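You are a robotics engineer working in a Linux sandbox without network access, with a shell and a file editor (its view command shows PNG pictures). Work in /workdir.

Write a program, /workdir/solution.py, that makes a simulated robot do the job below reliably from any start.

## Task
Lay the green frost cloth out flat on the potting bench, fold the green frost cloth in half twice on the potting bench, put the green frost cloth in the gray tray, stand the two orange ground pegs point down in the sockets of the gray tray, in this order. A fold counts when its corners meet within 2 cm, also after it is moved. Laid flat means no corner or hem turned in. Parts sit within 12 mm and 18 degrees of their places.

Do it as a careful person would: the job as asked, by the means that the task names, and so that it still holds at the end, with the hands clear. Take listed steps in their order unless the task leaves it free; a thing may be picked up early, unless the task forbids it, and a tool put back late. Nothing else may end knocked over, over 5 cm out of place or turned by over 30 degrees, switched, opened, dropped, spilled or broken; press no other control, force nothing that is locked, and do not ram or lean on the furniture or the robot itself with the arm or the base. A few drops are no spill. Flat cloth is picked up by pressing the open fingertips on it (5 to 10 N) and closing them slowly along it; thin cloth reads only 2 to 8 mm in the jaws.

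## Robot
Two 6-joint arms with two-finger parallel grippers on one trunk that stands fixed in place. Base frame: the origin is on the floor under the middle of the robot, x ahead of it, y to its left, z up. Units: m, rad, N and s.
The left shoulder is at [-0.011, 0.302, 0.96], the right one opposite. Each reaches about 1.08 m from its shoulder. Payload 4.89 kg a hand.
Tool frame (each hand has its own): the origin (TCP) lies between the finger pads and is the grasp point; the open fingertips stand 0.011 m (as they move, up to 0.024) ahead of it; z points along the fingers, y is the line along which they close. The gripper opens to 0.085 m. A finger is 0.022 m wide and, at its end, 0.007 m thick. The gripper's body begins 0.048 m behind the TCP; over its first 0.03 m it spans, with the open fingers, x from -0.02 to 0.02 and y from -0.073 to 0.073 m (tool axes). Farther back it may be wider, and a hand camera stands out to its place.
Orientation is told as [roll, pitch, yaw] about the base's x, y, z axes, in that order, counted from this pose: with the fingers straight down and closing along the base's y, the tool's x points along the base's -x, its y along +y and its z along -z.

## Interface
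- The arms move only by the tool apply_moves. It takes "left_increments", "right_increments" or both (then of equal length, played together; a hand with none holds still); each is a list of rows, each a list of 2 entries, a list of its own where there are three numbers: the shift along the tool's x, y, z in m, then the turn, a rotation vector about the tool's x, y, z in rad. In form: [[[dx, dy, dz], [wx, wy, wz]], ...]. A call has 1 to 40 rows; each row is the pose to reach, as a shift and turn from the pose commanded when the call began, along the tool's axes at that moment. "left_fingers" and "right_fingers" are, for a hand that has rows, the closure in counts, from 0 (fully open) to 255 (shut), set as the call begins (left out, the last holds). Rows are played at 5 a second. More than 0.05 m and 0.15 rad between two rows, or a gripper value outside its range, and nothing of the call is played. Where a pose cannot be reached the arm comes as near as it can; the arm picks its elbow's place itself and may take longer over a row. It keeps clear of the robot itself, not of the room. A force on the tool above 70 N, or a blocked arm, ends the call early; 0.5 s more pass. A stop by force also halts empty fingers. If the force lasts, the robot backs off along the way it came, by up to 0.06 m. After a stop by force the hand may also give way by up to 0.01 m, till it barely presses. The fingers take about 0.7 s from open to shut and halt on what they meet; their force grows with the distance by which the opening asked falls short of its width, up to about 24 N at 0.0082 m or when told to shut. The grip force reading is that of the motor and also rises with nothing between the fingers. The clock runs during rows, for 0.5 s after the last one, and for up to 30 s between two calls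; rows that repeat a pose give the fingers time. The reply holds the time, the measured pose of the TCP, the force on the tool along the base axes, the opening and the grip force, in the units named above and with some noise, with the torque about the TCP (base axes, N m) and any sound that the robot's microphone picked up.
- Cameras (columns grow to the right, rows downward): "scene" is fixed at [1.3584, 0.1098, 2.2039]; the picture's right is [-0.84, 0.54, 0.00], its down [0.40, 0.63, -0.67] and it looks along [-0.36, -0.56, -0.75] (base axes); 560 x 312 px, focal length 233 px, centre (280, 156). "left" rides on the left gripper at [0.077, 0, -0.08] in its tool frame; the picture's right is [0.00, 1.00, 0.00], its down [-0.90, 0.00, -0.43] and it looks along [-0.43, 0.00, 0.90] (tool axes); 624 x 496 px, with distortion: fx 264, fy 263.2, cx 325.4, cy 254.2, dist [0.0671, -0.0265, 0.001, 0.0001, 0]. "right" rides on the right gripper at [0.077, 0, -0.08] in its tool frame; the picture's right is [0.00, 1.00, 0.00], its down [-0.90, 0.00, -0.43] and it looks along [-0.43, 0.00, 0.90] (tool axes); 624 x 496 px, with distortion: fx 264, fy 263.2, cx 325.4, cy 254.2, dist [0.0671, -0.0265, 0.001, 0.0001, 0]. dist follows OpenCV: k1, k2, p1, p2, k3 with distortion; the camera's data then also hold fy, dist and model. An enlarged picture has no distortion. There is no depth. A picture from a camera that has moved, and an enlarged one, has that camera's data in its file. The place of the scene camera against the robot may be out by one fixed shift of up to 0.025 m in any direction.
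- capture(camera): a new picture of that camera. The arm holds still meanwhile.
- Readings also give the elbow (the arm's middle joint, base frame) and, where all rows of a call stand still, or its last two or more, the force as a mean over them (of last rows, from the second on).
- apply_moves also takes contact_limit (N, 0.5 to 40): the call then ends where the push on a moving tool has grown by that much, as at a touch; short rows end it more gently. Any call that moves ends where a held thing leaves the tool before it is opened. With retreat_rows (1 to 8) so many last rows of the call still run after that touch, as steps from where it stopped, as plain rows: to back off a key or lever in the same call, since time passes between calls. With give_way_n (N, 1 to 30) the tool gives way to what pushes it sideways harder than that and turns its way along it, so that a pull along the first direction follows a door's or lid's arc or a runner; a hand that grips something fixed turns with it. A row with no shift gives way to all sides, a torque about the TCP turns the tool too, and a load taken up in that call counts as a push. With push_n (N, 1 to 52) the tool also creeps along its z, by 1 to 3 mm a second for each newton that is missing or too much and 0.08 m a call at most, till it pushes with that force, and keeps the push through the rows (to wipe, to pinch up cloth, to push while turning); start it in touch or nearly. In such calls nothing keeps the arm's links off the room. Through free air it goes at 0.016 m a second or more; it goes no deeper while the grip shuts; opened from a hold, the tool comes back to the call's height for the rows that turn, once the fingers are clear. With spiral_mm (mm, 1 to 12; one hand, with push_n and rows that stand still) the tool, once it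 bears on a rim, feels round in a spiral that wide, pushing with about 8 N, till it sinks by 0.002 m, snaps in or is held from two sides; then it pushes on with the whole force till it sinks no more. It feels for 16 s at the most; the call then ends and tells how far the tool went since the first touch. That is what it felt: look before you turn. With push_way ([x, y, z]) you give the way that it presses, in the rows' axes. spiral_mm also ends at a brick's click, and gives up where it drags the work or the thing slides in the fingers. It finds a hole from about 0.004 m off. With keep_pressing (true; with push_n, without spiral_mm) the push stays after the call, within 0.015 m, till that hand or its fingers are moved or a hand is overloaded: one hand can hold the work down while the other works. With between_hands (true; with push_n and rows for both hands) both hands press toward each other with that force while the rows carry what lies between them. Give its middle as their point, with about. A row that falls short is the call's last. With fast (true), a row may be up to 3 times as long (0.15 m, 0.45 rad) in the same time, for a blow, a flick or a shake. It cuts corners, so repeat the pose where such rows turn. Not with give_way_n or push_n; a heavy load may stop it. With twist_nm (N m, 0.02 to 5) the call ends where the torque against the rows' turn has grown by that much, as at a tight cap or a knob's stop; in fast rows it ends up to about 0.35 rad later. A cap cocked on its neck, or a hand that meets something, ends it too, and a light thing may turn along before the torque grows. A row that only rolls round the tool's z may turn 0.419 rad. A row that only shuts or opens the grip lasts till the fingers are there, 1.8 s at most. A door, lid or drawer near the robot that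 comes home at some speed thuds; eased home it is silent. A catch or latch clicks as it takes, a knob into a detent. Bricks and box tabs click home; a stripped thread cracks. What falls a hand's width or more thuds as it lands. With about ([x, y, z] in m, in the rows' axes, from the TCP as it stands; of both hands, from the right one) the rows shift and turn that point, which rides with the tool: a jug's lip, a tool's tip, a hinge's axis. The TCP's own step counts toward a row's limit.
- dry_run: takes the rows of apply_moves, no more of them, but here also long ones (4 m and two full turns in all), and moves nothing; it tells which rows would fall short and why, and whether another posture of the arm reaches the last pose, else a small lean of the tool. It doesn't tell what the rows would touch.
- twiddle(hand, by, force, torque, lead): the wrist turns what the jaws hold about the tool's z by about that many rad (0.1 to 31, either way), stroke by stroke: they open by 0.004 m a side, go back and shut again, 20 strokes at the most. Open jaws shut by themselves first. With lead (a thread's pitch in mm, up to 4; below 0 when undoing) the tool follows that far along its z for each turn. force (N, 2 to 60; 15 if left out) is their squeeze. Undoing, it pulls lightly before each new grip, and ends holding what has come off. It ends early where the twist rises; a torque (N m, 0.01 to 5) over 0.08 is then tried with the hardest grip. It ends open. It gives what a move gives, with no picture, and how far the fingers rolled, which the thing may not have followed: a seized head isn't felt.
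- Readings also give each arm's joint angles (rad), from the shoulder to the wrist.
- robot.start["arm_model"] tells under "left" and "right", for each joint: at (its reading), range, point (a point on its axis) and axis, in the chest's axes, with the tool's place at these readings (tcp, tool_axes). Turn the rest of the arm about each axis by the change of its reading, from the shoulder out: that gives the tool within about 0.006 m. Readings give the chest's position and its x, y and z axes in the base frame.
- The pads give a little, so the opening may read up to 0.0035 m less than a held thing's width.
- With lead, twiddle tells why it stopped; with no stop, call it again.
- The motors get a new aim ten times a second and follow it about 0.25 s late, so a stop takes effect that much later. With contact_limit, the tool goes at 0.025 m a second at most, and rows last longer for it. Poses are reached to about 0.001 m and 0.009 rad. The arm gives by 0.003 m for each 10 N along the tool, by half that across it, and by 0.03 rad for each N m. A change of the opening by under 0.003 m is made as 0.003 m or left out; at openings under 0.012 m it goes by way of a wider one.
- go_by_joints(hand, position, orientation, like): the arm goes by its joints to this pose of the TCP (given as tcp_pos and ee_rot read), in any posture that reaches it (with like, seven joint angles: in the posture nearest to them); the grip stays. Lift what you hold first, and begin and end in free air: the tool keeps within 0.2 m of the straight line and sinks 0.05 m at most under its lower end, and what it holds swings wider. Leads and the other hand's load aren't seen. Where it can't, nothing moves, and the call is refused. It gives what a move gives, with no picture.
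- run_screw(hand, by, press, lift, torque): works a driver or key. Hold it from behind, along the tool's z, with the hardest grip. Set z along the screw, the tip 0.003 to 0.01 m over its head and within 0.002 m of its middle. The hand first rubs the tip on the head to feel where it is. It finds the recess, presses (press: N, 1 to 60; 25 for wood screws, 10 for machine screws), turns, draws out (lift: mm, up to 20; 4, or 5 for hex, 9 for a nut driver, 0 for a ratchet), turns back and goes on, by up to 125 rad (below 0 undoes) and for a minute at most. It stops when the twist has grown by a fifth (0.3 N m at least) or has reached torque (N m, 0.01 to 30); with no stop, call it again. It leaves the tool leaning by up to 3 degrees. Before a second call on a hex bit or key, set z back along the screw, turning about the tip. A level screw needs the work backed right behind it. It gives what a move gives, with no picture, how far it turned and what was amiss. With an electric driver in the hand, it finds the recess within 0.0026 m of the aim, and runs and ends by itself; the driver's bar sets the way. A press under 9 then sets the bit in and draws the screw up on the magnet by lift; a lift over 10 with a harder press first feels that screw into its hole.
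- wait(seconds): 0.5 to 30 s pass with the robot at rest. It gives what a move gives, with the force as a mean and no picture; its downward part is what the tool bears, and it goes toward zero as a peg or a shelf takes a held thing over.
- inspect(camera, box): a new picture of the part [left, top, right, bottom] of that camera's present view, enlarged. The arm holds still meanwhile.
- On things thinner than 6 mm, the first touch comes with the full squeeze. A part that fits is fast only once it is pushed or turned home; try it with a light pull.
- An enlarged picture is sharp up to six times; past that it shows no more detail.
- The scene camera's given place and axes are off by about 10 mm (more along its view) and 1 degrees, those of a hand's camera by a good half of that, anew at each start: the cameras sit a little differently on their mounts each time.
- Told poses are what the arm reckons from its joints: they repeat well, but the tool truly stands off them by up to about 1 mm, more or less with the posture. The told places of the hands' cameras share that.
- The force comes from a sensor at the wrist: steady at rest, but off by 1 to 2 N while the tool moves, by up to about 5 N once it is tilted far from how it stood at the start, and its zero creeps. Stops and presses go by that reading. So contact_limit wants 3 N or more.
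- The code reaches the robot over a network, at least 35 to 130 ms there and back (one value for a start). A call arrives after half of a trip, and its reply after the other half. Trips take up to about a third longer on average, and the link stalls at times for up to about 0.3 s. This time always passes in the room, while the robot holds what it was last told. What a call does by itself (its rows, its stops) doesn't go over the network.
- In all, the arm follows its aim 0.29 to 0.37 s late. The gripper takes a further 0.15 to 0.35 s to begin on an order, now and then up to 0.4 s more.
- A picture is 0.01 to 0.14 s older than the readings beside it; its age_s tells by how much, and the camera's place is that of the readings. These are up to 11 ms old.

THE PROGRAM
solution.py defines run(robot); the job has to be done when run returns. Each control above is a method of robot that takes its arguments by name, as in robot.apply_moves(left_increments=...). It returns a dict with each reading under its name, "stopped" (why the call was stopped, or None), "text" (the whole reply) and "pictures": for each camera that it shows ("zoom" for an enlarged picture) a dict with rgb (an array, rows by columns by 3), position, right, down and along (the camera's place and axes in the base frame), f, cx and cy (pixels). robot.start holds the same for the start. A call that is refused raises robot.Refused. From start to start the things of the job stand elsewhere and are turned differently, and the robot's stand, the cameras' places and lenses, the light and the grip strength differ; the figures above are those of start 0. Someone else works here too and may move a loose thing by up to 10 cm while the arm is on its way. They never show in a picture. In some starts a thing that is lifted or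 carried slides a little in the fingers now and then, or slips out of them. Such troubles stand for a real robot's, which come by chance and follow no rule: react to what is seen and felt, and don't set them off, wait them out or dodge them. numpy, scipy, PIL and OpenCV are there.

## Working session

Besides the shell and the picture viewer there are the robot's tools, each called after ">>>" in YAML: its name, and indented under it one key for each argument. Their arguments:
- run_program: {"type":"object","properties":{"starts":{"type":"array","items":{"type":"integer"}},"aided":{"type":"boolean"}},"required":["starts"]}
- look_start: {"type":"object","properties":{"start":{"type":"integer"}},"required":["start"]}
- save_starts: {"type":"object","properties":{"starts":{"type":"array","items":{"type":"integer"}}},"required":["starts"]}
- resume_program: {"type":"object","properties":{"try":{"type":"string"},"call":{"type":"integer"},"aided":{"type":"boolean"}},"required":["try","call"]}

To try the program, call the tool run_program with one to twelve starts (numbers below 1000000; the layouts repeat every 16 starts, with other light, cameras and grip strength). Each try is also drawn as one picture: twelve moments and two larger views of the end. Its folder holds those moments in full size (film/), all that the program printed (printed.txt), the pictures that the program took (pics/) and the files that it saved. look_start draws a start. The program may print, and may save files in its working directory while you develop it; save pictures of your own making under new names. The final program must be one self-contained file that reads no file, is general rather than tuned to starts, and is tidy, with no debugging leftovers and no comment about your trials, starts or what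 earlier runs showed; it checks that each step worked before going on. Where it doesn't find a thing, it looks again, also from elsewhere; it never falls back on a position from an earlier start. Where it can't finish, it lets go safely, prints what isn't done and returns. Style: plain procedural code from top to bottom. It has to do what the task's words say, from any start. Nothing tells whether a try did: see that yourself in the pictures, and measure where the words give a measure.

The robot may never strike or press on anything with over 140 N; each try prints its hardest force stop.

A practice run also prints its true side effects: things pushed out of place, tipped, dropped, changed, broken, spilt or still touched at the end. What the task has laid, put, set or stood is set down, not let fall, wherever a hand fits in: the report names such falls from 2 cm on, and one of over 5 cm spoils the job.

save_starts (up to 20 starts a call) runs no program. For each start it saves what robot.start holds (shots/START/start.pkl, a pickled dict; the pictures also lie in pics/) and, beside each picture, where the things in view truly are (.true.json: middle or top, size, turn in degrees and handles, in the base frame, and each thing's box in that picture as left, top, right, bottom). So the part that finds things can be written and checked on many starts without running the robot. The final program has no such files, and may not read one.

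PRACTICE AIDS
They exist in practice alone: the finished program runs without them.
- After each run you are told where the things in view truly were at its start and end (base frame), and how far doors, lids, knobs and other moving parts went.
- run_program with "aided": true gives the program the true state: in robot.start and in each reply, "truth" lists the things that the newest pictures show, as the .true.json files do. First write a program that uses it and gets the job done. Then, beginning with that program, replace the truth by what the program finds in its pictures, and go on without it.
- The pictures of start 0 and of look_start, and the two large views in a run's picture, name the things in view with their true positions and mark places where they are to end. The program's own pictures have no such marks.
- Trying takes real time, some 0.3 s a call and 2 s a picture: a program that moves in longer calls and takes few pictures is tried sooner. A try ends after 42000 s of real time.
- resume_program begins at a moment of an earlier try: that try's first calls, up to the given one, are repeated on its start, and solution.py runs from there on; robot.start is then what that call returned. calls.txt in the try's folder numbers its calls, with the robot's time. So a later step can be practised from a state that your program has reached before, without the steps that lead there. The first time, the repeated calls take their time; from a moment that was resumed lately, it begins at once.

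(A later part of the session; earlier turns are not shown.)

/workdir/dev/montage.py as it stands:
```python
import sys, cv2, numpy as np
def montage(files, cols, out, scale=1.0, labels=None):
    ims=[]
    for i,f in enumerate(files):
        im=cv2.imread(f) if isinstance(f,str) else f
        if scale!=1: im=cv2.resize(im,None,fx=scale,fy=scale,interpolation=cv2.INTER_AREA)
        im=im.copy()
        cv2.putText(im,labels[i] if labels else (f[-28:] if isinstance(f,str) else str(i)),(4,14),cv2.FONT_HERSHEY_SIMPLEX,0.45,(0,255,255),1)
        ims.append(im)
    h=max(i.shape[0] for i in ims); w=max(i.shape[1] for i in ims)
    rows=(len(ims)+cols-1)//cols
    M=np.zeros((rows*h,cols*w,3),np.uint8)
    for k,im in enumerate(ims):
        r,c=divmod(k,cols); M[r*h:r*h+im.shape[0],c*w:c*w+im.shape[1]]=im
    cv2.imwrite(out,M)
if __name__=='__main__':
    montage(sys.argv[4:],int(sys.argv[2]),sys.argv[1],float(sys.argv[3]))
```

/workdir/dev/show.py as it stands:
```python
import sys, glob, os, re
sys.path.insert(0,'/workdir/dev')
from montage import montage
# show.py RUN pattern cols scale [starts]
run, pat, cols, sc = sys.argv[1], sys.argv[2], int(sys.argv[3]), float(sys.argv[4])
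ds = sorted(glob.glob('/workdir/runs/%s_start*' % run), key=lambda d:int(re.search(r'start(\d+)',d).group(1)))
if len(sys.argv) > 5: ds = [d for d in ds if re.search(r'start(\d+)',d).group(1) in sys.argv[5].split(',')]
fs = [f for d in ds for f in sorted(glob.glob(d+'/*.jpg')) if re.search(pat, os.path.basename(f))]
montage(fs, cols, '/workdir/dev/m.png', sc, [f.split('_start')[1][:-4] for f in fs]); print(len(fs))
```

>>> run_program:
  starts: [2,4,7,8,10,11,12,15]
  aided: true

```text
start 2: the program ran to its end; ended at 104 s after 40 calls; force stops 0; side effects: none; picture: runs/006_start2/film.png
truly, at the start (base frame, m): green frost cloth middle [0.59, -0.19, 0.827], its own corners [[0.567, -0.079, 0.801], [0.491, -0.189, 0.806], [0.673, -0.289, 0.801], [0.718, -0.173, 0.801]], 21% lying open; potting bench top [1.01, 0.41, 0.8], turned -90.0 degrees; gray tray top [0.764, 0.25, 0.817], turned -90.0 degrees; orange ground peg middle [0.537, 0.318, 0.82], turned 180.0 degrees; orange ground peg middle [0.537, 0.182, 0.82], turned 0.0 degrees; frost kit board middle [0.712, 0.25, 0.806], turned -90.0 degrees; gray tray middle [0.751, 0.25, 0.838], turned -90.0 degrees
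truly, at the end (base frame, m): green frost cloth middle [0.741, -0.389, 0.811], its own corners [[0.956, -0.389, 0.81], [0.891, -0.343, 0.802], [0.634, -0.396, 0.801], [0.632, -0.437, 0.809]], 33% lying open; potting bench top [1.01, 0.41, 0.8], turned -90.0 degrees; gray tray top [0.764, 0.25, 0.817], turned -90.0 degrees; orange ground peg middle [0.537, 0.318, 0.82], turned 180.0 degrees; orange ground peg middle [0.537, 0.182, 0.82], turned 0.0 degrees; frost kit board middle [0.712, 0.25, 0.806], turned -90.0 degrees; gray tray middle [0.751, 0.25, 0.838], turned -90.0 degrees; potting scoop middle [0.749, 0.57, 0.821], turned -102.0 degrees
truly, parts that move: small spray bottle trigger turns from 0 (shut) to 20 (open) degrees: -0 at the start, -0 to -0 on the way, -0 at the end

start 4: the program ran to its end; ended at 105 s after 40 calls; force stops 0; side effects: none; picture: runs/006_start4/film.png
truly, at the start (base frame, m): green frost cloth middle [0.629, -0.268, 0.825], its own corners [[0.604, -0.145, 0.801], [0.53, -0.251, 0.806], [0.702, -0.376, 0.801], [0.691, -0.293, 0.84]], 23% lying open; potting bench top [0.96, 0.36, 0.8], turned -90.0 degrees; gray tray top [0.714, 0.2, 0.817], turned -90.0 degrees; orange ground peg middle [0.487, 0.268, 0.82], turned 180.0 degrees; orange ground peg middle [0.487, 0.132, 0.82], turned 0.0 degrees; small spray bottle trigger middle [0.78, -0.614, 0.98], turned to -0.0 degrees (shut 0.0, open 20.0); small spray bottle middle [0.77, -0.585, 0.912], turned 110.0 degrees; frost kit board middle [0.662, 0.2, 0.806], turned -90.0 degrees; gray tray middle [0.701, 0.2, 0.838], turned -90.0 degrees
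truly, at the end (base frame, m): green frost cloth middle [0.575, -0.529, 0.813], its own corners [[0.676, -0.493, 0.804], [0.73, -0.404, 0.802], [0.724, -0.551, 0.801], [0.6, -0.543, 0.818]], 31% lying open; potting bench top [0.96, 0.36, 0.8], turned -90.0 degrees; gray tray top [0.714, 0.2, 0.817], turned -90.0 degrees; orange ground peg middle [0.487, 0.268, 0.82], turned 180.0 degrees; orange ground peg middle [0.487, 0.132, 0.82], turned 0.0 degrees; frost kit board middle [0.662, 0.2, 0.806], turned -90.0 degrees; gray tray middle [0.701, 0.2, 0.838], turned -90.0 degrees; potting scoop middle [0.702, 0.529, 0.821], turned -78.0 degrees
truly, parts that move: small spray bottle trigger turns from 0 (shut) to 20 (open) degrees: -0 at the start, -0 to -0 on the way, -0 at the end

start 7: the program ran to its end; ended at 95 s after 40 calls; force stops 0; side effects: none; picture: runs/006_start7/film.png
truly, at the start (base frame, m): green frost cloth middle [0.577, -0.203, 0.823], its own corners [[0.554, -0.091, 0.801], [0.471, -0.19, 0.806], [0.66, -0.313, 0.801], [0.695, -0.164, 0.801]], 23% lying open; gray tray top [0.714, 0.2, 0.817], turned -90.0 degrees; orange ground peg middle [0.487, 0.268, 0.82], turned 180.0 degrees; orange ground peg middle [0.487, 0.132, 0.82], turned 0.0 degrees; frost kit board middle [0.662, 0.2, 0.806], turned -90.0 degrees; gray tray middle [0.701, 0.2, 0.838], turned -90.0 degrees; small spray bottle middle [0.77, -0.585, 0.912], turned 110.0 degrees
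truly, at the end (base frame, m): green frost cloth middle [0.577, -0.232, 0.809], its own corners [[0.556, -0.321, 0.809], [0.477, 0.005, 0.814], [0.49, -0.41, 0.813], [0.813, -0.357, 0.806]], 39% lying open; potting bench top [0.96, 0.36, 0.8], turned -90.0 degrees; gray tray top [0.714, 0.2, 0.817], turned -90.0 degrees; orange ground peg middle [0.487, 0.268, 0.82], turned 180.0 degrees; orange ground peg middle [0.487, 0.132, 0.82], turned 0.0 degrees; frost kit board middle [0.662, 0.2, 0.806], turned -90.0 degrees; gray tray middle [0.701, 0.2, 0.838], turned -90.0 degrees; potting scoop middle [0.705, 0.497, 0.821], turned -79.0 degrees
truly, parts that move: small spray bottle trigger turns from 0 (shut) to 20 (open) degrees: -0 at the start, -0 to -0 on the way, -0 at the end

start 8: the program ran to its end; ended at 89 s after 40 calls; force stops 0; side effects: none; picture: runs/006_start8/film.png
truly, at the start (base frame, m): green frost cloth middle [0.63, -0.073, 0.824], its own corners [[0.604, 0.037, 0.801], [0.529, -0.065, 0.811], [0.716, -0.177, 0.801], [0.753, -0.036, 0.801]], 22% lying open; potting bench top [0.96, 0.46, 0.8], turned -90.0 degrees; gray tray top [0.714, 0.3, 0.817], turned -90.0 degrees; orange ground peg middle [0.487, 0.368, 0.82], turned 180.0 degrees; orange ground peg middle [0.487, 0.232, 0.82], turned 0.0 degrees; frost kit board middle [0.662, 0.3, 0.806], turned -90.0 degrees; gray tray middle [0.701, 0.3, 0.838], turned -90.0 degrees
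truly, at the end (base frame, m): green frost cloth middle [0.714, -0.345, 0.809], its own corners [[0.836, -0.288, 0.801], [0.889, -0.37, 0.809], [0.552, -0.502, 0.801], [0.645, -0.416, 0.802]], 32% lying open; potting bench top [0.96, 0.46, 0.8], turned -90.0 degrees; gray tray top [0.714, 0.3, 0.817], turned -90.0 degrees; orange ground peg middle [0.487, 0.368, 0.82], turned 180.0 degrees; orange ground peg middle [0.487, 0.232, 0.82], turned 0.0 degrees; frost kit board middle [0.662, 0.3, 0.806], turned -90.0 degrees; gray tray middle [0.701, 0.3, 0.838], turned -90.0 degrees; potting scoop middle [0.702, 0.635, 0.821], turned -89.0 degrees; ball of twine middle [0.821, 0.528, 0.835], turned -81.0 degrees
truly, parts that move: small spray bottle trigger turns from 0 (shut) to 20 (open) degrees: -0 at the start, -0 to -0 on the way, -0 at the end

start 10: the program ran to its end; ended at 98 s after 40 calls; force stops 0; side effects: none; picture: runs/006_start10/film.png
truly, at the start (base frame, m): green frost cloth middle [0.573, -0.053, 0.821], its own corners [[0.549, 0.065, 0.801], [0.452, -0.025, 0.818], [0.618, -0.193, 0.809], [0.622, -0.045, 0.819]], 26% lying open; potting bench top [0.96, 0.51, 0.8], turned -90.0 degrees; gray tray top [0.714, 0.35, 0.817], turned -90.0 degrees; orange ground peg middle [0.487, 0.418, 0.82], turned 180.0 degrees; orange ground peg middle [0.487, 0.282, 0.82], turned 0.0 degrees; frost kit board middle [0.662, 0.35, 0.806], turned -90.0 degrees; gray tray middle [0.701, 0.35, 0.838], turned -90.0 degrees; small spray bottle trigger middle [0.78, -0.464, 0.98], turned to -0.0 degrees (shut 0.0, open 20.0); small spray bottle middle [0.77, -0.435, 0.912], turned 110.0 degrees
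truly, at the end (base frame, m): green frost cloth middle [0.698, -0.232, 0.81], its own corners [[0.495, -0.168, 0.815], [0.65, -0.231, 0.801], [0.888, -0.221, 0.801], [0.894, -0.195, 0.823]], 34% lying open; potting bench top [0.96, 0.51, 0.8], turned -90.0 degrees; gray tray top [0.716, 0.35, 0.817], turned -90.0 degrees; orange ground peg middle [0.487, 0.418, 0.82], turned 180.0 degrees; orange ground peg middle [0.487, 0.282, 0.82], turned 0.0 degrees; frost kit board middle [0.662, 0.35, 0.806], turned -90.0 degrees; gray tray middle [0.703, 0.35, 0.838], turned -90.0 degrees; potting scoop middle [0.708, 0.683, 0.821], turned -89.0 degrees
truly, parts that move: small spray bottle trigger turns from 0 (shut) to 20 (open) degrees: -0 at the start, -0 to -0 on the way, -0 at the end

start 11: the program ran to its end; ended at 106 s after 40 calls; force stops 0; side effects: none; picture: runs/006_start11/film.png
truly, at the start (base frame, m): green frost cloth middle [0.374, -0.087, 0.828], its own corners [[0.309, 0.017, 0.801], [0.263, -0.108, 0.814], [0.476, -0.192, 0.801], [0.367, -0.023, 0.859]], 17% lying open; potting bench top [0.76, 0.46, 0.8], turned -90.0 degrees; gray tray top [0.514, 0.3, 0.817], turned -90.0 degrees; orange ground peg middle [0.287, 0.368, 0.82], turned 180.0 degrees; orange ground peg middle [0.287, 0.232, 0.82], turned 0.0 degrees; pouch top middle [0.819, 0.343, 0.927]; gray tray middle [0.501, 0.3, 0.838], turned -90.0 degrees; small spray bottle middle [0.57, -0.485, 0.912], turned 110.0 degrees; mycorrhizae pouch middle [0.759, 0.378, 0.854], turned -121.0 degrees; frost kit board middle [0.462, 0.3, 0.806], turned -90.0 degrees; ball of twine middle [0.612, 0.514, 0.835], turned -90.0 degrees; potting scoop middle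 [0.5, 0.57, 0.821], turned -80.0 degrees
truly, at the end (base frame, m): green frost cloth middle [0.399, -0.039, 0.813], its own corners [[0.3, -0.209, 0.822], [0.323, 0.099, 0.805], [0.548, 0.111, 0.808], [0.627, -0.101, 0.812]], 48% lying open; potting bench top [0.76, 0.46, 0.8], turned -90.0 degrees; gray tray top [0.514, 0.3, 0.817], turned -90.0 degrees; orange ground peg middle [0.287, 0.368, 0.82], turned 180.0 degrees; orange ground peg middle [0.287, 0.232, 0.82], turned 0.0 degrees; frost kit board middle [0.462, 0.3, 0.806], turned -90.0 degrees; potting scoop middle [0.5, 0.57, 0.821], turned -80.0 degrees; gray tray middle [0.501, 0.3, 0.838], turned -90.0 degrees; ball of twine middle [0.612, 0.514, 0.835], turned -90.0 degrees
truly, parts that move: small spray bottle trigger turns from 0 (shut) to 20 (open) degrees: -0 at the start, -0 to -0 on the way, -0 at the end

start 12: the program ran to its end; ended at 105 s after 40 calls; force stops 0; side effects: none; picture: runs/006_start12/film.png
truly, at the start (base frame, m): green frost cloth middle [0.622, -0.069, 0.825], its own corners [[0.585, 0.034, 0.801], [0.511, -0.071, 0.818], [0.69, -0.206, 0.803], [0.616, -0.005, 0.852]], 19% lying open; potting bench top [0.96, 0.46, 0.8], turned -90.0 degrees; gray tray top [0.714, 0.3, 0.817], turned -90.0 degrees; orange ground peg middle [0.487, 0.368, 0.82], turned 180.0 degrees; orange ground peg middle [0.487, 0.232, 0.82], turned 0.0 degrees; frost kit board middle [0.662, 0.3, 0.806], turned -90.0 degrees; gray tray middle [0.701, 0.3, 0.838], turned -90.0 degrees; small spray bottle middle [0.77, -0.485, 0.912], turned 110.0 degrees
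truly, at the end (base frame, m): green frost cloth middle [0.752, 0.026, 0.812], its own corners [[0.79, 0.076, 0.804], [0.47, 0.051, 0.801], [0.773, 0.137, 0.801], [0.905, -0.005, 0.801]], 41% lying open; potting bench top [0.96, 0.46, 0.8], turned -90.0 degrees; gray tray top [0.714, 0.3, 0.817], turned -90.0 degrees; orange ground peg middle [0.487, 0.368, 0.82], turned 180.0 degrees; orange ground peg middle [0.487, 0.232, 0.82], turned 0.0 degrees; frost kit board middle [0.662, 0.3, 0.806], turned -90.0 degrees; gray tray middle [0.701, 0.3, 0.838], turned -90.0 degrees; potting scoop middle [0.727, 0.588, 0.821], turned -92.0 degrees
truly, parts that move: small spray bottle trigger turns from 0 (shut) to 20 (open) degrees: -0 at the start, -0 to -0 on the way, -0 at the end

start 15: the program ran to its end; ended at 106 s after 40 calls; force stops 0; side effects: none; picture: runs/006_start15/film.png
truly, at the start (base frame, m): green frost cloth middle [0.499, -0.212, 0.826], its own corners [[0.478, -0.095, 0.801], [0.395, -0.194, 0.815], [0.569, -0.316, 0.801], [0.605, -0.175, 0.801]], 21% lying open; gray tray top [0.664, 0.25, 0.817], turned -90.0 degrees; orange ground peg middle [0.437, 0.318, 0.82], turned 180.0 degrees; orange ground peg middle [0.437, 0.182, 0.82], turned 0.0 degrees; gray tray middle [0.651, 0.25, 0.838], turned -90.0 degrees; frost kit board middle [0.612, 0.25, 0.806], turned -90.0 degrees; small spray bottle trigger middle [0.73, -0.564, 0.98], turned to -0.0 degrees (shut 0.0, open 20.0); small spray bottle middle [0.72, -0.535, 0.912], turned 110.0 degrees
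truly, at the end (base frame, m): green frost cloth middle [0.671, 0.007, 0.814], its own corners [[0.733, 0.114, 0.801], [0.416, 0.022, 0.818], [0.831, -0.005, 0.809], [0.682, -0.02, 0.801]], 30% lying open; gray tray top [0.664, 0.25, 0.817], turned -90.0 degrees; orange ground peg middle [0.437, 0.318, 0.82], turned 180.0 degrees; orange ground peg middle [0.437, 0.182, 0.82], turned 0.0 degrees; frost kit board middle [0.612, 0.25, 0.806], turned -90.0 degrees; gray tray middle [0.651, 0.25, 0.838], turned -90.0 degrees; potting scoop middle [0.652, 0.538, 0.821], turned -105.0 degrees
truly, parts that move: small spray bottle trigger turns from 0 (shut) to 20 (open) degrees: -0 at the start, -0 to -0 on the way, -0 at the end
```

```bash
cd /workdir; grep -E "short|stopped|taut|flat" runs/006_start*/log.txt | sed 's/runs.006_start//; s/.log.txt//; s/right .*open/open/' | cut -c1-170; grep -h pinch runs/006_start*/log.txt | sed 's/.*F //' | tr '\n' ' '; python3 dev/show.py 006 'kite|tri|flat' 6 0.5
```

```text
10:  50.6  205 taut 0.570 open 0.0008
10:  65.5  266   short right [-0.003 -0.15   0.042] [-0.004 -0.149  0.036  0.87  -0.   ]
10:  76.7  336   stopped apply_moves stopped in row 14 (left hand): the held thing left the tool; the commanded pose is now the measured one
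10:  80.6  350 taut 0.370 open 0.0029
10:  97.6  401 flat open 0.34 top 0.836 [[-219, -518, 15], [-64, -581, 1], [174, -571, 1], [180, -545, 23]] sides [0.4, 0.168, 0.238, 0.035] 
11:  56.4  210 taut 0.536 open 0.0011
11:  86.5  335 taut 0.289 open 0.0022
11: 106.1  391 flat open 0.48 top 0.846 [[-214, -509, 22], [-191, -201, 5], [34, -189, 8], [113, -401, 12]] sides [0.345, 0.309, 0.225, 0.226] 
12:  15.4   51   short right [-0.147 -0.842  0.575] [-0.15  -0.84   0.58   0.018 -0.   ]
12:  50.2  189 taut 0.571 open 0.0
12:  78.2  298   stopped apply_moves stopped in row 21 (right hand): the held thing left the tool; the commanded pose is now the measured one
12:  86.0  325 taut 0.370 open 0.0
12: 105.4  380 flat open 0.41 top 0.845 [[76, -224, 4], [-244, -249, 1], [59, -163, 1], [191, -305, 1]] sides [0.141, 0.321, 0.315, 0.194] 
15:  53.1  191 taut 0.570 open 0.0004
15:  86.8  348 taut 0.450 open 0.0
15: 105.5  401 flat open 0.3 top 0.836 [[69, -136, 1], [-248, -228, 18], [167, -255, 9], [18, -270, 1]] sides [0.143, 0.331, 0.416, 0.15] 
2:  35.6   73   short left [-0.246 -0.381  0.14 ] [-0.25  -0.433  0.036  0.048 -0.   ]
2:  36.5   78   short left [-0.246 -0.38   0.139] [-0.25  -0.433  0.     0.048 -0.   ]
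2:  39.8   93   short left [-0.246 -0.381  0.1  ] [ 0.    -0.2    0.32   0.048 -0.   ]
2:  39.8   93   short right [-0.07  -0.424  0.092] [ 0.    -0.68   0.32   0.048 -0.   ]
2:  58.8  114 taut 0.570 open 0.0
2:  85.0  198 taut 0.450 open 0.0036
2: 103.8  252 flat open 0.33 top 0.843 [[192, -639, 10], [127, -593, 2], [-130, -646, 1], [-132, -687, 9]] sides [0.328, 0.08, 0.262, 0.042] 
4:  36.2   94   short left [-0.173 -0.391  0.145] [-0.169 -0.459  0.036 -0.221 -0.   ]
4:  38.4  110   short left [-0.17  -0.409  0.114] [-0.169 -0.459  0.    -0.221 -0.   ]
4:  41.6  135   short left [-0.17  -0.409  0.108] [ 0.    -0.2    0.32  -0.221 -0.   ]
4:  41.6  135   short right [-0.046 -0.487  0.028] [ 0.    -0.68   0.32  -0.221 -0.   ]
4:  60.0  233 taut 0.568 open 0.0019
4:  85.8  294 taut 0.450 open 0.0
4: 105.4  317 flat open 0.31 top 0.853 [[-38, -693, 4], [16, -604, 2], [10, -751, 1], [-114, -743, 18]] sides [0.092, 0.104, 0.147, 0.125] 
7:  47.5  180 taut 0.530 open 0.0015
7:  76.6  305 taut 0.377 open 0.0024
7:  94.9  358 flat open 0.39 top 0.832 [[-158, -521, 9], [-237, -195, 14], [-224, -610, 13], [99, -557, 6]] sides [0.26, 0.335, 0.415, 0.327] 
8:  36.5   92   short left [-0.168 -0.331  0.134] [-0.165 -0.361  0.036  0.122 -0.   ]
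8:  37.5   97   short left [-0.168 -0.33   0.133] [-0.165 -0.361  0.     0.122 -0.   ]
8:  40.7  115   stopped apply_moves stopped in row 2 (right hand): the held thing left the tool; the commanded pose is now the measured one
8:  43.3  123 taut 0.236 open 0.0
8:  69.9  198 taut 0.450 open 0.0015
8:  88.5  243 flat open 0.32 top 0.837 [[122, -588, 1], [175, -670, 9], [-162, -802, 1], [-69, -716, 2]] sides [0.23, 0.098, 0.362, 0.127] 
[-1.4, -0.5, 6.5] open 0.0029 [-0.8, 0.3, 6.9] open 0.0016 [-1.1, -1.5, 6.7] open 0.002 [-2.4, 1.1, 6.4] open 0.0032 [-2.0, -1.4, 8.2] open 0.0019 [0.4, -0.1, 1.3] open 0.0011 [0.1, -1.3, 6.9] open 0.0044 [-0.2, -0.1, 2.3] open 0.0022 [-2.1, -1.2, 6.5] open 0.0091 [-1.3, -0.3, 5.6] open 0.0 [-2.4, 1.4, 7.3] open 0.0016 [-1.4, 0.7, 7.3] open 0.0047 [-0.5, -3.0, 9.5] open 0.0033 [0.3, -0.5, 1.6] open 0.0004 [-1.0, 1.2, 7.9] open 0.007 [0.9, 1.2, 5.9] open 0.0 [-1.3, 0.4, 7.3] open 0.0 [-1.8, -0.5, 6.1] open 0.0 [0.2, -0.1, 0.2] open 0.0 [2.4, -0.4, 5.9] open 0.0036 [-0.6, 2.7, 7.2] open 0.0 [1.7, -0.7, 7.2] open 0.0019 [0.2, 0.5, 0.1] open 0.0 [-1.3, 1.2, 2.9] open 0.0 [-2.2, -0.9, 8.7] open 0.0011 [-1.0, -0.2, 7.1] open 0.0015 [0.2, -2.5, 7.5] open 0.0015 [-0.7, -0.5, 7.0] open 0.0029 [-1.0, 0.7, 6.8] open 0.0 [-1.0, -0.6, 6.6] open 0.0 [-0.2, 0.4, -0.1] open 0.0 [-1.9, 0.4, 5.8] open 0.0019 24
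```

View /workdir/dev/m.png

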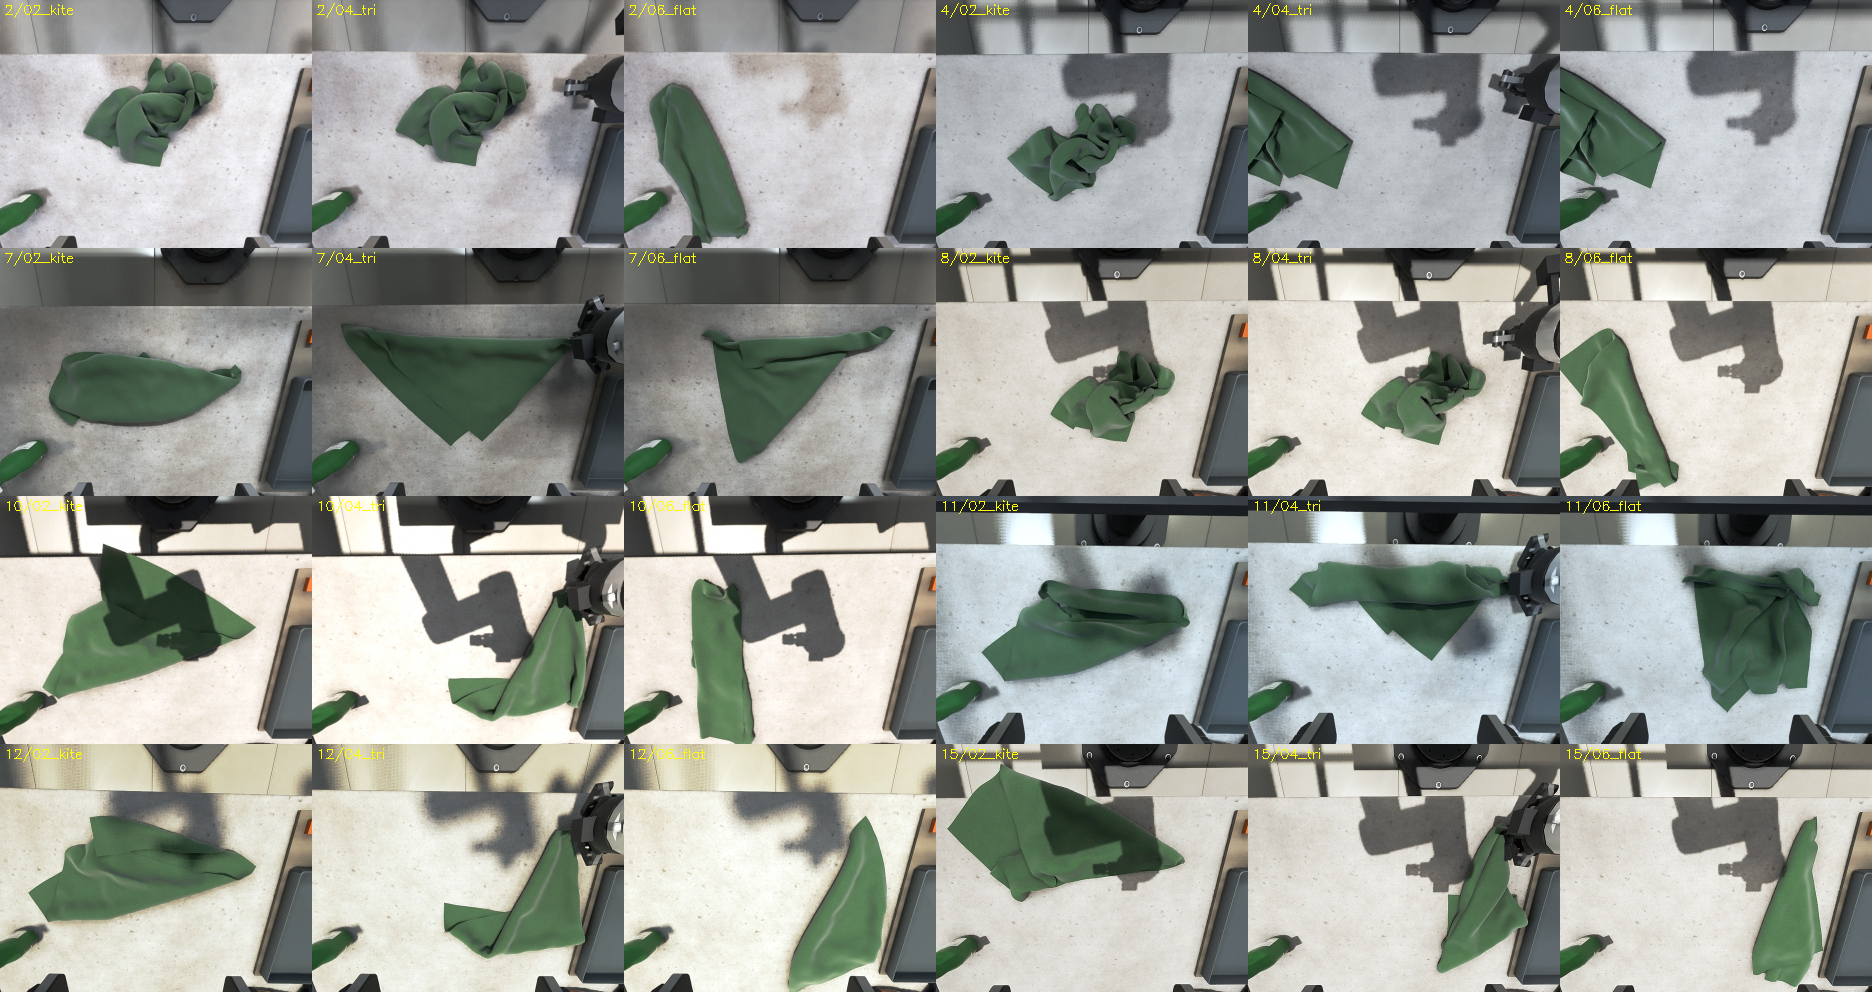

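```bash
cd /workdir; ls; cat dev/lib1.py
```

```text
dev
pics
runs
shots
solution.py
start0
import numpy as np, cv2, time, pickle, os
from scipy.spatial.transform import Rotation as Rot
R0 = np.diag([-1.0, 1.0, -1.0])
S = {}
def log(*a):
    with open('log.txt', 'a') as f: print('%6.1f %4.0f' % (S['last']['time'], time.time()-S['t0']), *a, file=f)
def call(name, **kw):
    r = getattr(S['robot'], name)(**kw)
    if 'left_tcp_pos' in r: S['last'] = r
    if r.get('stopped') and 'as much as was asked' not in r['stopped']: log('  stopped', name, r['stopped'])
    return r
def pose(h):
    r = S['last']
    return np.array(r[h+'_tcp_pos']), Rot.from_euler('xyz', r[h+'_ee_rot']).as_matrix() @ R0
def base(h): return np.array([0.06, 0.42 if h == 'left' else -0.42, 0.96])
def stretch(h, p, R):
    w = p - 0.242*R[:, 2] - base(h); off = -0.134 if h == 'left' else 0.134
    az = np.arctan2(w[1], w[0]) - np.arcsin(np.clip(off/np.hypot(w[0], w[1]), -1, 1))
    n = np.array([-np.sin(az), np.cos(az), 0]); a = np.cross(R[:, 2], n); a /= np.linalg.norm(a)
    return np.linalg.norm(w - off*n - 0.1*a), az
def ori(yaw=0, tilt=0):
    return Rot.from_euler('yz', [-tilt, yaw]).as_matrix() @ R0
def leaned(h, p, yaw, tilt):
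    R = ori(yaw, tilt); az = stretch(h, p, ori())[1]; n = np.array([-np.sin(az), np.cos(az), 0])
    best = None
    for lean in np.arange(0, 1.6, 0.02):
        Q = Rot.from_rotvec(-lean*n).as_matrix() @ R; s = stretch(h, p, Q)[0]
        if best is None or s < best[0]: best = (s, Q, lean)
        if s < 0.805: break
    return best[1], best[2], best[0]
def W(x, y, z):
    return np.array([*(S['o'] + S['M'] @ [x, y]), 0.8+z])
def B(p):
    p = np.array(p); return np.array([*(S['M'].T @ (p[:2]-S['o'])), p[2]-0.8])
def at(h, q):
    p = W(*q[:3]); return p, leaned(h, p, q[3]+S['a'], q[4])[0]
def go(step=0.045, fingers=None, turn=0.13, settle=0, **kw):
    """left=[(x,y,z,yaw,tilt),...] right=[...] in bench frame; None keeps"""
    ways = {h: kw.pop(h) for h in ('left', 'right') if h in kw}
    rows = {h: [] for h in ways}
    for i in range(len(next(iter(ways.values())))):
        seg = {}
        for h in ways:
            a = S['aim'][h]; w = list(ways[h][i]) + [None]*(5-len(ways[h][i]))
            b = np.array([a[j] if v is None else v for j, v in enumerate(w)], float)
            seg[h] = (a, b); S['aim'][h] = b
        n = int(np.ceil(max(1e-6, *[max(np.linalg.norm((b-a)[:3])/step, np.linalg.norm((b-a)[3:])/turn) for a, b in seg.values()])))
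        for k in range(1, n+1):
            for h, (a, b) in seg.items(): rows[h].append(at(h, a+(b-a)*k/n))
    prev = {h: pose(h) for h in ways}; out = {h: [] for h in ways}
    for i in range(len(next(iter(rows.values())))):
        d = {h: (rows[h][i][0]-prev[h][0], Rot.from_matrix(prev[h][1].T @ rows[h][i][1]).as_rotvec()) for h in ways}
        n = int(np.ceil(max(1e-6, *[max(np.linalg.norm(s)/(0.148 if kw.get('fast') else 0.0495), np.linalg.norm(w)/(0.44 if kw.get('fast') else 0.148)) for s, w in d.values()])))
        for h in ways:
            out[h] += [(prev[h][0]+d[h][0]*k/n, prev[h][1] @ Rot.from_rotvec(d[h][1]*k/n).as_matrix()) for k in range(1, n+1)]
            prev[h] = rows[h][i]
    for h in ways: out[h] += [out[h][-1]]*settle
    N = len(next(iter(out.values()))); i = 0
    while i < N:
        a = {}; m = 40
        for h in ways:
            p0, Ra = pose(h)
            inc = [[(Ra.T @ (p-p0)).tolist(), Rot.from_matrix(Ra.T @ R).as_rotvec().tolist()] for p, R in out[h][i:i+38]]
            if i: inc = [[(np.array(inc[0][0])/2).tolist(), (np.array(inc[0][1])/2).tolist()]] + inc
            a[h+'_increments'] = inc
            if fingers is not None: a[h+'_fingers'] = int(fingers)
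        r = call('apply_moves', **a, **kw); i += 38
        if r['stopped']: break
    for h in ways:
        e = B(pose(h)[0])
        if r['stopped']: S['aim'][h][:3] = e
        elif np.linalg.norm(e-S['aim'][h][:3]) > 0.006: log('  short', h, e.round(3), S['aim'][h].round(3))
    return r
def hold(h, n=1, fingers=None, **kw):
    a = {}
    for k in ([h] if isinstance(h, str) else h):
        a[k+'_increments'] = [[[0,0,0],[0,0,0]]]*n
        if fingers is not None: a[k+'_fingers'] = int(fingers)
    return call('apply_moves', **a, **kw)
def brief(h, tag=''):
    r = S['last']
    log(tag, h, B(r[h+'_tcp_pos']).round(4), 'F', r[h+'_force'], 'open', r[h+'_opening'])
def cloth(r=None):
    for x in (r or S['last']).get('truth') or []:
        if x['name'] == 'green frost cloth': return x
def thing(name, r=None):
    for x in (r or S['robot'].start)['truth']:
        if x['name'] == name: return x
def begin(robot):
    S['robot'] = robot; S['last'] = robot.start; S['t0'] = time.time()
    S['n'] = int(os.getcwd().split('start')[-1].split('_')[0])
    t = thing('gray tray')
    if t is None: t = thing('gray tray', robot.capture(camera='scene'))
    a = np.radians(t['yaw']+90)
    S['o'] = np.array(t['top'][:2]); S['a'] = a
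    S['M'] = np.array([[np.cos(a), -np.sin(a)], [np.sin(a), np.cos(a)]])
    S['aim'] = {h: np.array([*B(pose(h)[0]), S['last'][h+'_ee_rot'][2]-a, 0]) for h in ('left', 'right')}
    S['home'] = {h: S['aim'][h].copy() for h in S['aim']}
def report(tag, r=None):
    c = cloth(r)
    if c is None: log(tag, 'no truth'); return
    k = np.array([B(p) for p in c['own_corners']])
    log(tag, 'open', c['lies_open'], 'top', c['top_z'], (k*1000).round().astype(int).tolist(), 'sides', np.linalg.norm(k-np.roll(k,1,0),axis=1).round(3).tolist(), {a:b for a,b in c.items() if a not in ('name','centre','corners','top_z','own_corners','lies_open')} or '')
    return k
def save(tag, p):
    S['k'] = S.get('k', 0) + 1
    cv2.imwrite('%02d_%s.jpg' % (S['k'], tag), p['rgb'][..., ::-1], [cv2.IMWRITE_JPEG_QUALITY, 92])
def look(tag):
    go(right=[(-0.13, -0.43, 0.42, 0, 0)], fingers=0)
    r = call('inspect', camera='right', box=[120, 0, 530, 326]); save(tag, r['pictures']['zoom'])
    return report(tag, r)
def scene(tag, z=0.15, half=0.42):
    c = S['robot'].start['pictures']['scene']; d = W(-0.08, -0.42, z) - c['position']; D = d @ c['along']
    u = c['cx'] + c['f']*(d @ c['right'])/D; v = c['cy'] + c['f']*(d @ c['down'])/D; s = c['f']*half/D
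    r = call('inspect', camera='scene', box=[int(max(0, u-1.3*s)), int(max(0, v-s)), int(min(560, u+1.3*s)), int(min(312, v+s))]); save(tag, r['pictures']['zoom'])
    return report(tag, r)
def wrap(a): return (a + np.pi) % (2*np.pi) - np.pi
def pinch_pose(h, x, y, close, free=1.0):
    """yaw and tilt that reach; close: direction (angle, bench frame) along which the fingers close"""
    p = W(x, y, 0.05); az = stretch(h, p, ori())[1] - S['a']; best = None
    for side in (0, np.pi):
        for dy in np.arange(-1.5, 1.51, 0.1):
            yaw = az + wrap(close - np.pi/2 + side + dy - az)
            if abs(yaw-az) > 2.8: continue
            for tilt in np.arange(-0.8, 0.56, 0.1):
                cost = abs(dy)/free + abs(tilt) + 0.1*abs(yaw-az)
                if (best is None or cost < best[0]) and stretch(h, p, ori(yaw+S['a'], tilt))[0] < 0.803: best = (cost, yaw, tilt)
    return best[1:] if best else (az, 0.5)
def pinch(h, x, y, close, fingers=130, n=4, force=7, free=1.0):
    yaw, tilt = pinch_pose(h, x, y, close, free)
    off = ori(yaw, tilt)[:2, 2]*0.022; x, y = x-off[0], y-off[1]
    go(**{h: [(x, y, 0.12, yaw, tilt), (x, y, 0.036)]}, fingers=fingers)
    go(**{h: [(x, y, 0.0)]}, step=0.01, contact_limit=4)
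    z = S['aim'][h][2]
    hold(h, n, fingers=255, push_n=force); brief(h, 'pinch yaw %.2f tilt %.2f touch %.4f' % (yaw, tilt, z))
    S['aim'][h][:3] = B(pose(h)[0])
def ang(d): return np.arctan2(d[1], d[0])
def unit(d): return np.array(d)/np.linalg.norm(d)
def park():
    go(left=[(None, None, 0.3), (-0.2, 0.15, 0.35, S['home']['left'][3], 0)], fingers=0)
def taut(span):
    L, Rr = S['aim']['left'].copy(), S['aim']['right'].copy(); u = unit((Rr-L)[:3])
    go(left=[L], right=[L[:3]+u*span], step=0.008, contact_limit=3)
    span = np.linalg.norm(pose('left')[0]-pose('right')[0]); brief('right', 'taut %.3f' % span)
    return span
def release(hs, fingers=120):
    hold(hs, 2, fingers=fingers)
    go(**{h: [(None, None, 0.14)] for h in hs})
def fling(yl, yr, depth, v):
    def both(way, **kw): return go(left=[(x, yl, z) for x, z in way], right=[(x, yr, z) for x, z in way], **kw)
    z0 = depth + 0.05
    both([(-0.27, z0)], settle=3)
    if v == 0: way = [(-0.18, z0+0.01), (-0.08, z0-0.02), (-0.08, z0-0.15), (-0.12, z0-0.22)]
    if v == 1: way = [(-0.14, z0+0.01), (-0.07, z0-0.04), (-0.10, z0-0.18), (-0.13, z0-0.24)]
    if v == 2: way = [(-0.15, z0), (-0.07, z0), (-0.07, z0-0.06), (-0.10, z0-0.19), (-0.13, z0-0.24)]
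    both(way, fast=True, step=0.148, turn=0.44)
    scene('flung', 0.0)
    both([(-0.235, 0.04)], step=0.03)
```

```bash
cd /workdir; cat dev/e5.py; cat dev/geo.py; cat dev/show.py; ls runs; ls runs/006_start7
```

```text
def corner(h, k, d, s=0.024, fingers=160):
    g = k[:2] + s*d
    pinch(h, g[0], g[1], ang(d)+np.pi/2, fingers=fingers)
def lay(yl, yr, depth, x0=0.2):
    def both(way, **kw): return go(left=[(x, yl, z) for x, z in way], right=[(x, yr, z) for x, z in way], **kw)
    both([(x0, depth+0.05)], settle=2)
    both([(x0-0.13, depth-0.05), (-0.225, 0.04)], step=0.03)
def run(robot):
    begin(robot)
    park()
    k = look('start'); c = B(thing('green frost cloth')['centre'])
    corner('right', k[1], unit((c-k[1])[:2]))
    go(right=[(None, None, 0.2), (-0.15, -0.6, 0.59), (-0.15, -0.84, 0.58)], settle=3)
    go(right=[(-0.15, -0.64, 0.48), (-0.15, -0.23, 0.035)], step=0.035)
    release(['right'])
    k = look('kite')
    d = unit((k[1]-k[3])[:2])
    corner('right', k[3], d)
    corner('left', k[1], -d, fingers=110)
    go(left=[(None, None, 0.1), (0.0, -0.2, 0.32)], right=[(None, None, 0.1), (0.0, -0.68, 0.32)])
    span = taut(0.57)
    def both(way, **kw): return go(left=[(x, y, z) for x, y, z in way], right=[(x, y-span+0.008, z) for x, y, z in way], **kw)
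    both([(0.14, -0.13, 0.33)], settle=2)
    scene('tent', 0.2)
    both([(0.0, -0.17, 0.22), (-0.22, -0.21, 0.04)], step=0.03)
    release(['right'])
    k = look('tri')
    i = 2 if k[2][0] > k[0][0] - 0.02 else 0
    d = unit(unit((k[1]-k[i])[:2]) + unit((k[3]-k[i])[:2]))
    corner('right', k[i], d)
    yl, yr = S['aim']['left'][3], S['aim']['right'][3] + wrap(np.pi/4 - ang(d))
    size = 0.44 if i == 2 else 0.36; z = 0.8-size+0.04
    go(left=[(None, None, 0.15), (0.0, -0.21, z, yl+np.pi/4)], right=[(None, None, 0.15), (0.0, -0.21-size+0.07, z, yr if abs(yr) < 2.7 else None)])
    span = taut(size+0.01)
    scene('sheet', 0.2)
    lay(-0.22, -0.22-span+0.006, 0.8-size, 0.24)
    release(['left', 'right'])
    park()
    k = look('flat')
import numpy as np, cv2, json, pickle, glob
TR={0:(0.864,-0.05,0),1:(0.752,-0.399,-45),2:(0.764,0.25,0),3:(0.814,0.2,0),4:(0.714,0.2,0),5:(0.914,0.2,0),6:(0.764,0.25,0),7:(0.714,0.2,0),8:(0.714,0.3,0),9:(0.823,-0.328,-45),10:(0.714,0.35,0),11:(0.514,0.3,0),12:(0.714,0.3,0),13:(0.814,0.15,0),14:(0.864,0.25,0),15:(0.664,0.25,0)}
def Wb(n,P):
    x,y,a=TR[n%16]; a=np.radians(a); M=np.array([[np.cos(a),-np.sin(a),0],[np.sin(a),np.cos(a),0],[0,0,1]])
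    return np.array(P,float)@M.T+[x,y,0.8]
def load(f):
    c=json.load(open(f.replace('.png','.json'))); c={k:np.array(v) if isinstance(v,list) else v for k,v in c.items()}
    c['rgb']=cv2.imread(f)[...,::-1].copy(); return c
def proj(c,P):
    d=np.array(P)-c['position']; z=d@c['along']; x=d@c['right']/z; y=d@c['down']/z
    if 'dist' in c:
        k1,k2,p1,p2,k3=c['dist']; r=x*x+y*y; s=1+k1*r+k2*r*r+k3*r**3
        x,y=x*s+2*p1*x*y+p2*(r+2*x*x), y*s+p1*(r+2*y*y)+2*p2*x*y
    return np.stack([c['cx']+c['f']*x, c['cy']+c.get('fy',c['f'])*y],-1)
def ray(c,uv):
    K=np.array([[c['f'],0,c['cx']],[0,c.get('fy',c['f']),c['cy']],[0,0,1]])
    x,y=cv2.undistortPoints(np.array([[uv]],float),K,c.get('dist',np.zeros(5)))[0,0]
    return x*c['right']+y*c['down']+c['along']
import sys, glob, os, re
sys.path.insert(0,'/workdir/dev')
from montage import montage
# show.py RUN pattern cols scale [starts]
run, pat, cols, sc = sys.argv[1], sys.argv[2], int(sys.argv[3]), float(sys.argv[4])
ds = sorted(glob.glob('/workdir/runs/%s_start*' % run), key=lambda d:int(re.search(r'start(\d+)',d).group(1)))
if len(sys.argv) > 5: ds = [d for d in ds if re.search(r'start(\d+)',d).group(1) in sys.argv[5].split(',')]
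fs = [f for d in ds for f in sorted(glob.glob(d+'/*.jpg')) if re.search(pat, os.path.basename(f))]
montage(fs, cols, '/workdir/dev/m.png', sc, [f.split('_start')[1][:-4] for f in fs]); print(len(fs))
002_start2
003_start11
003_start2
003_start4
003_start7
004_start0
004_start1
004_start10
004_start11
004_start12
004_start2
004_start3
004_start4
004_start5
004_start6
004_start7
004_start8
005_start0
005_start1
005_start11
005_start15
005_start2
005_start4
005_start5
005_start8
005_start9
006_start10
006_start11
006_start12
006_start15
006_start2
006_start4
006_start7
006_start8
01_start.jpg
02_kite.jpg
03_tent.jpg
04_tri.jpg
05_sheet.jpg
06_flat.jpg
calls.txt
film
film.png
log.txt
pics
printed.txt
solution.py
```

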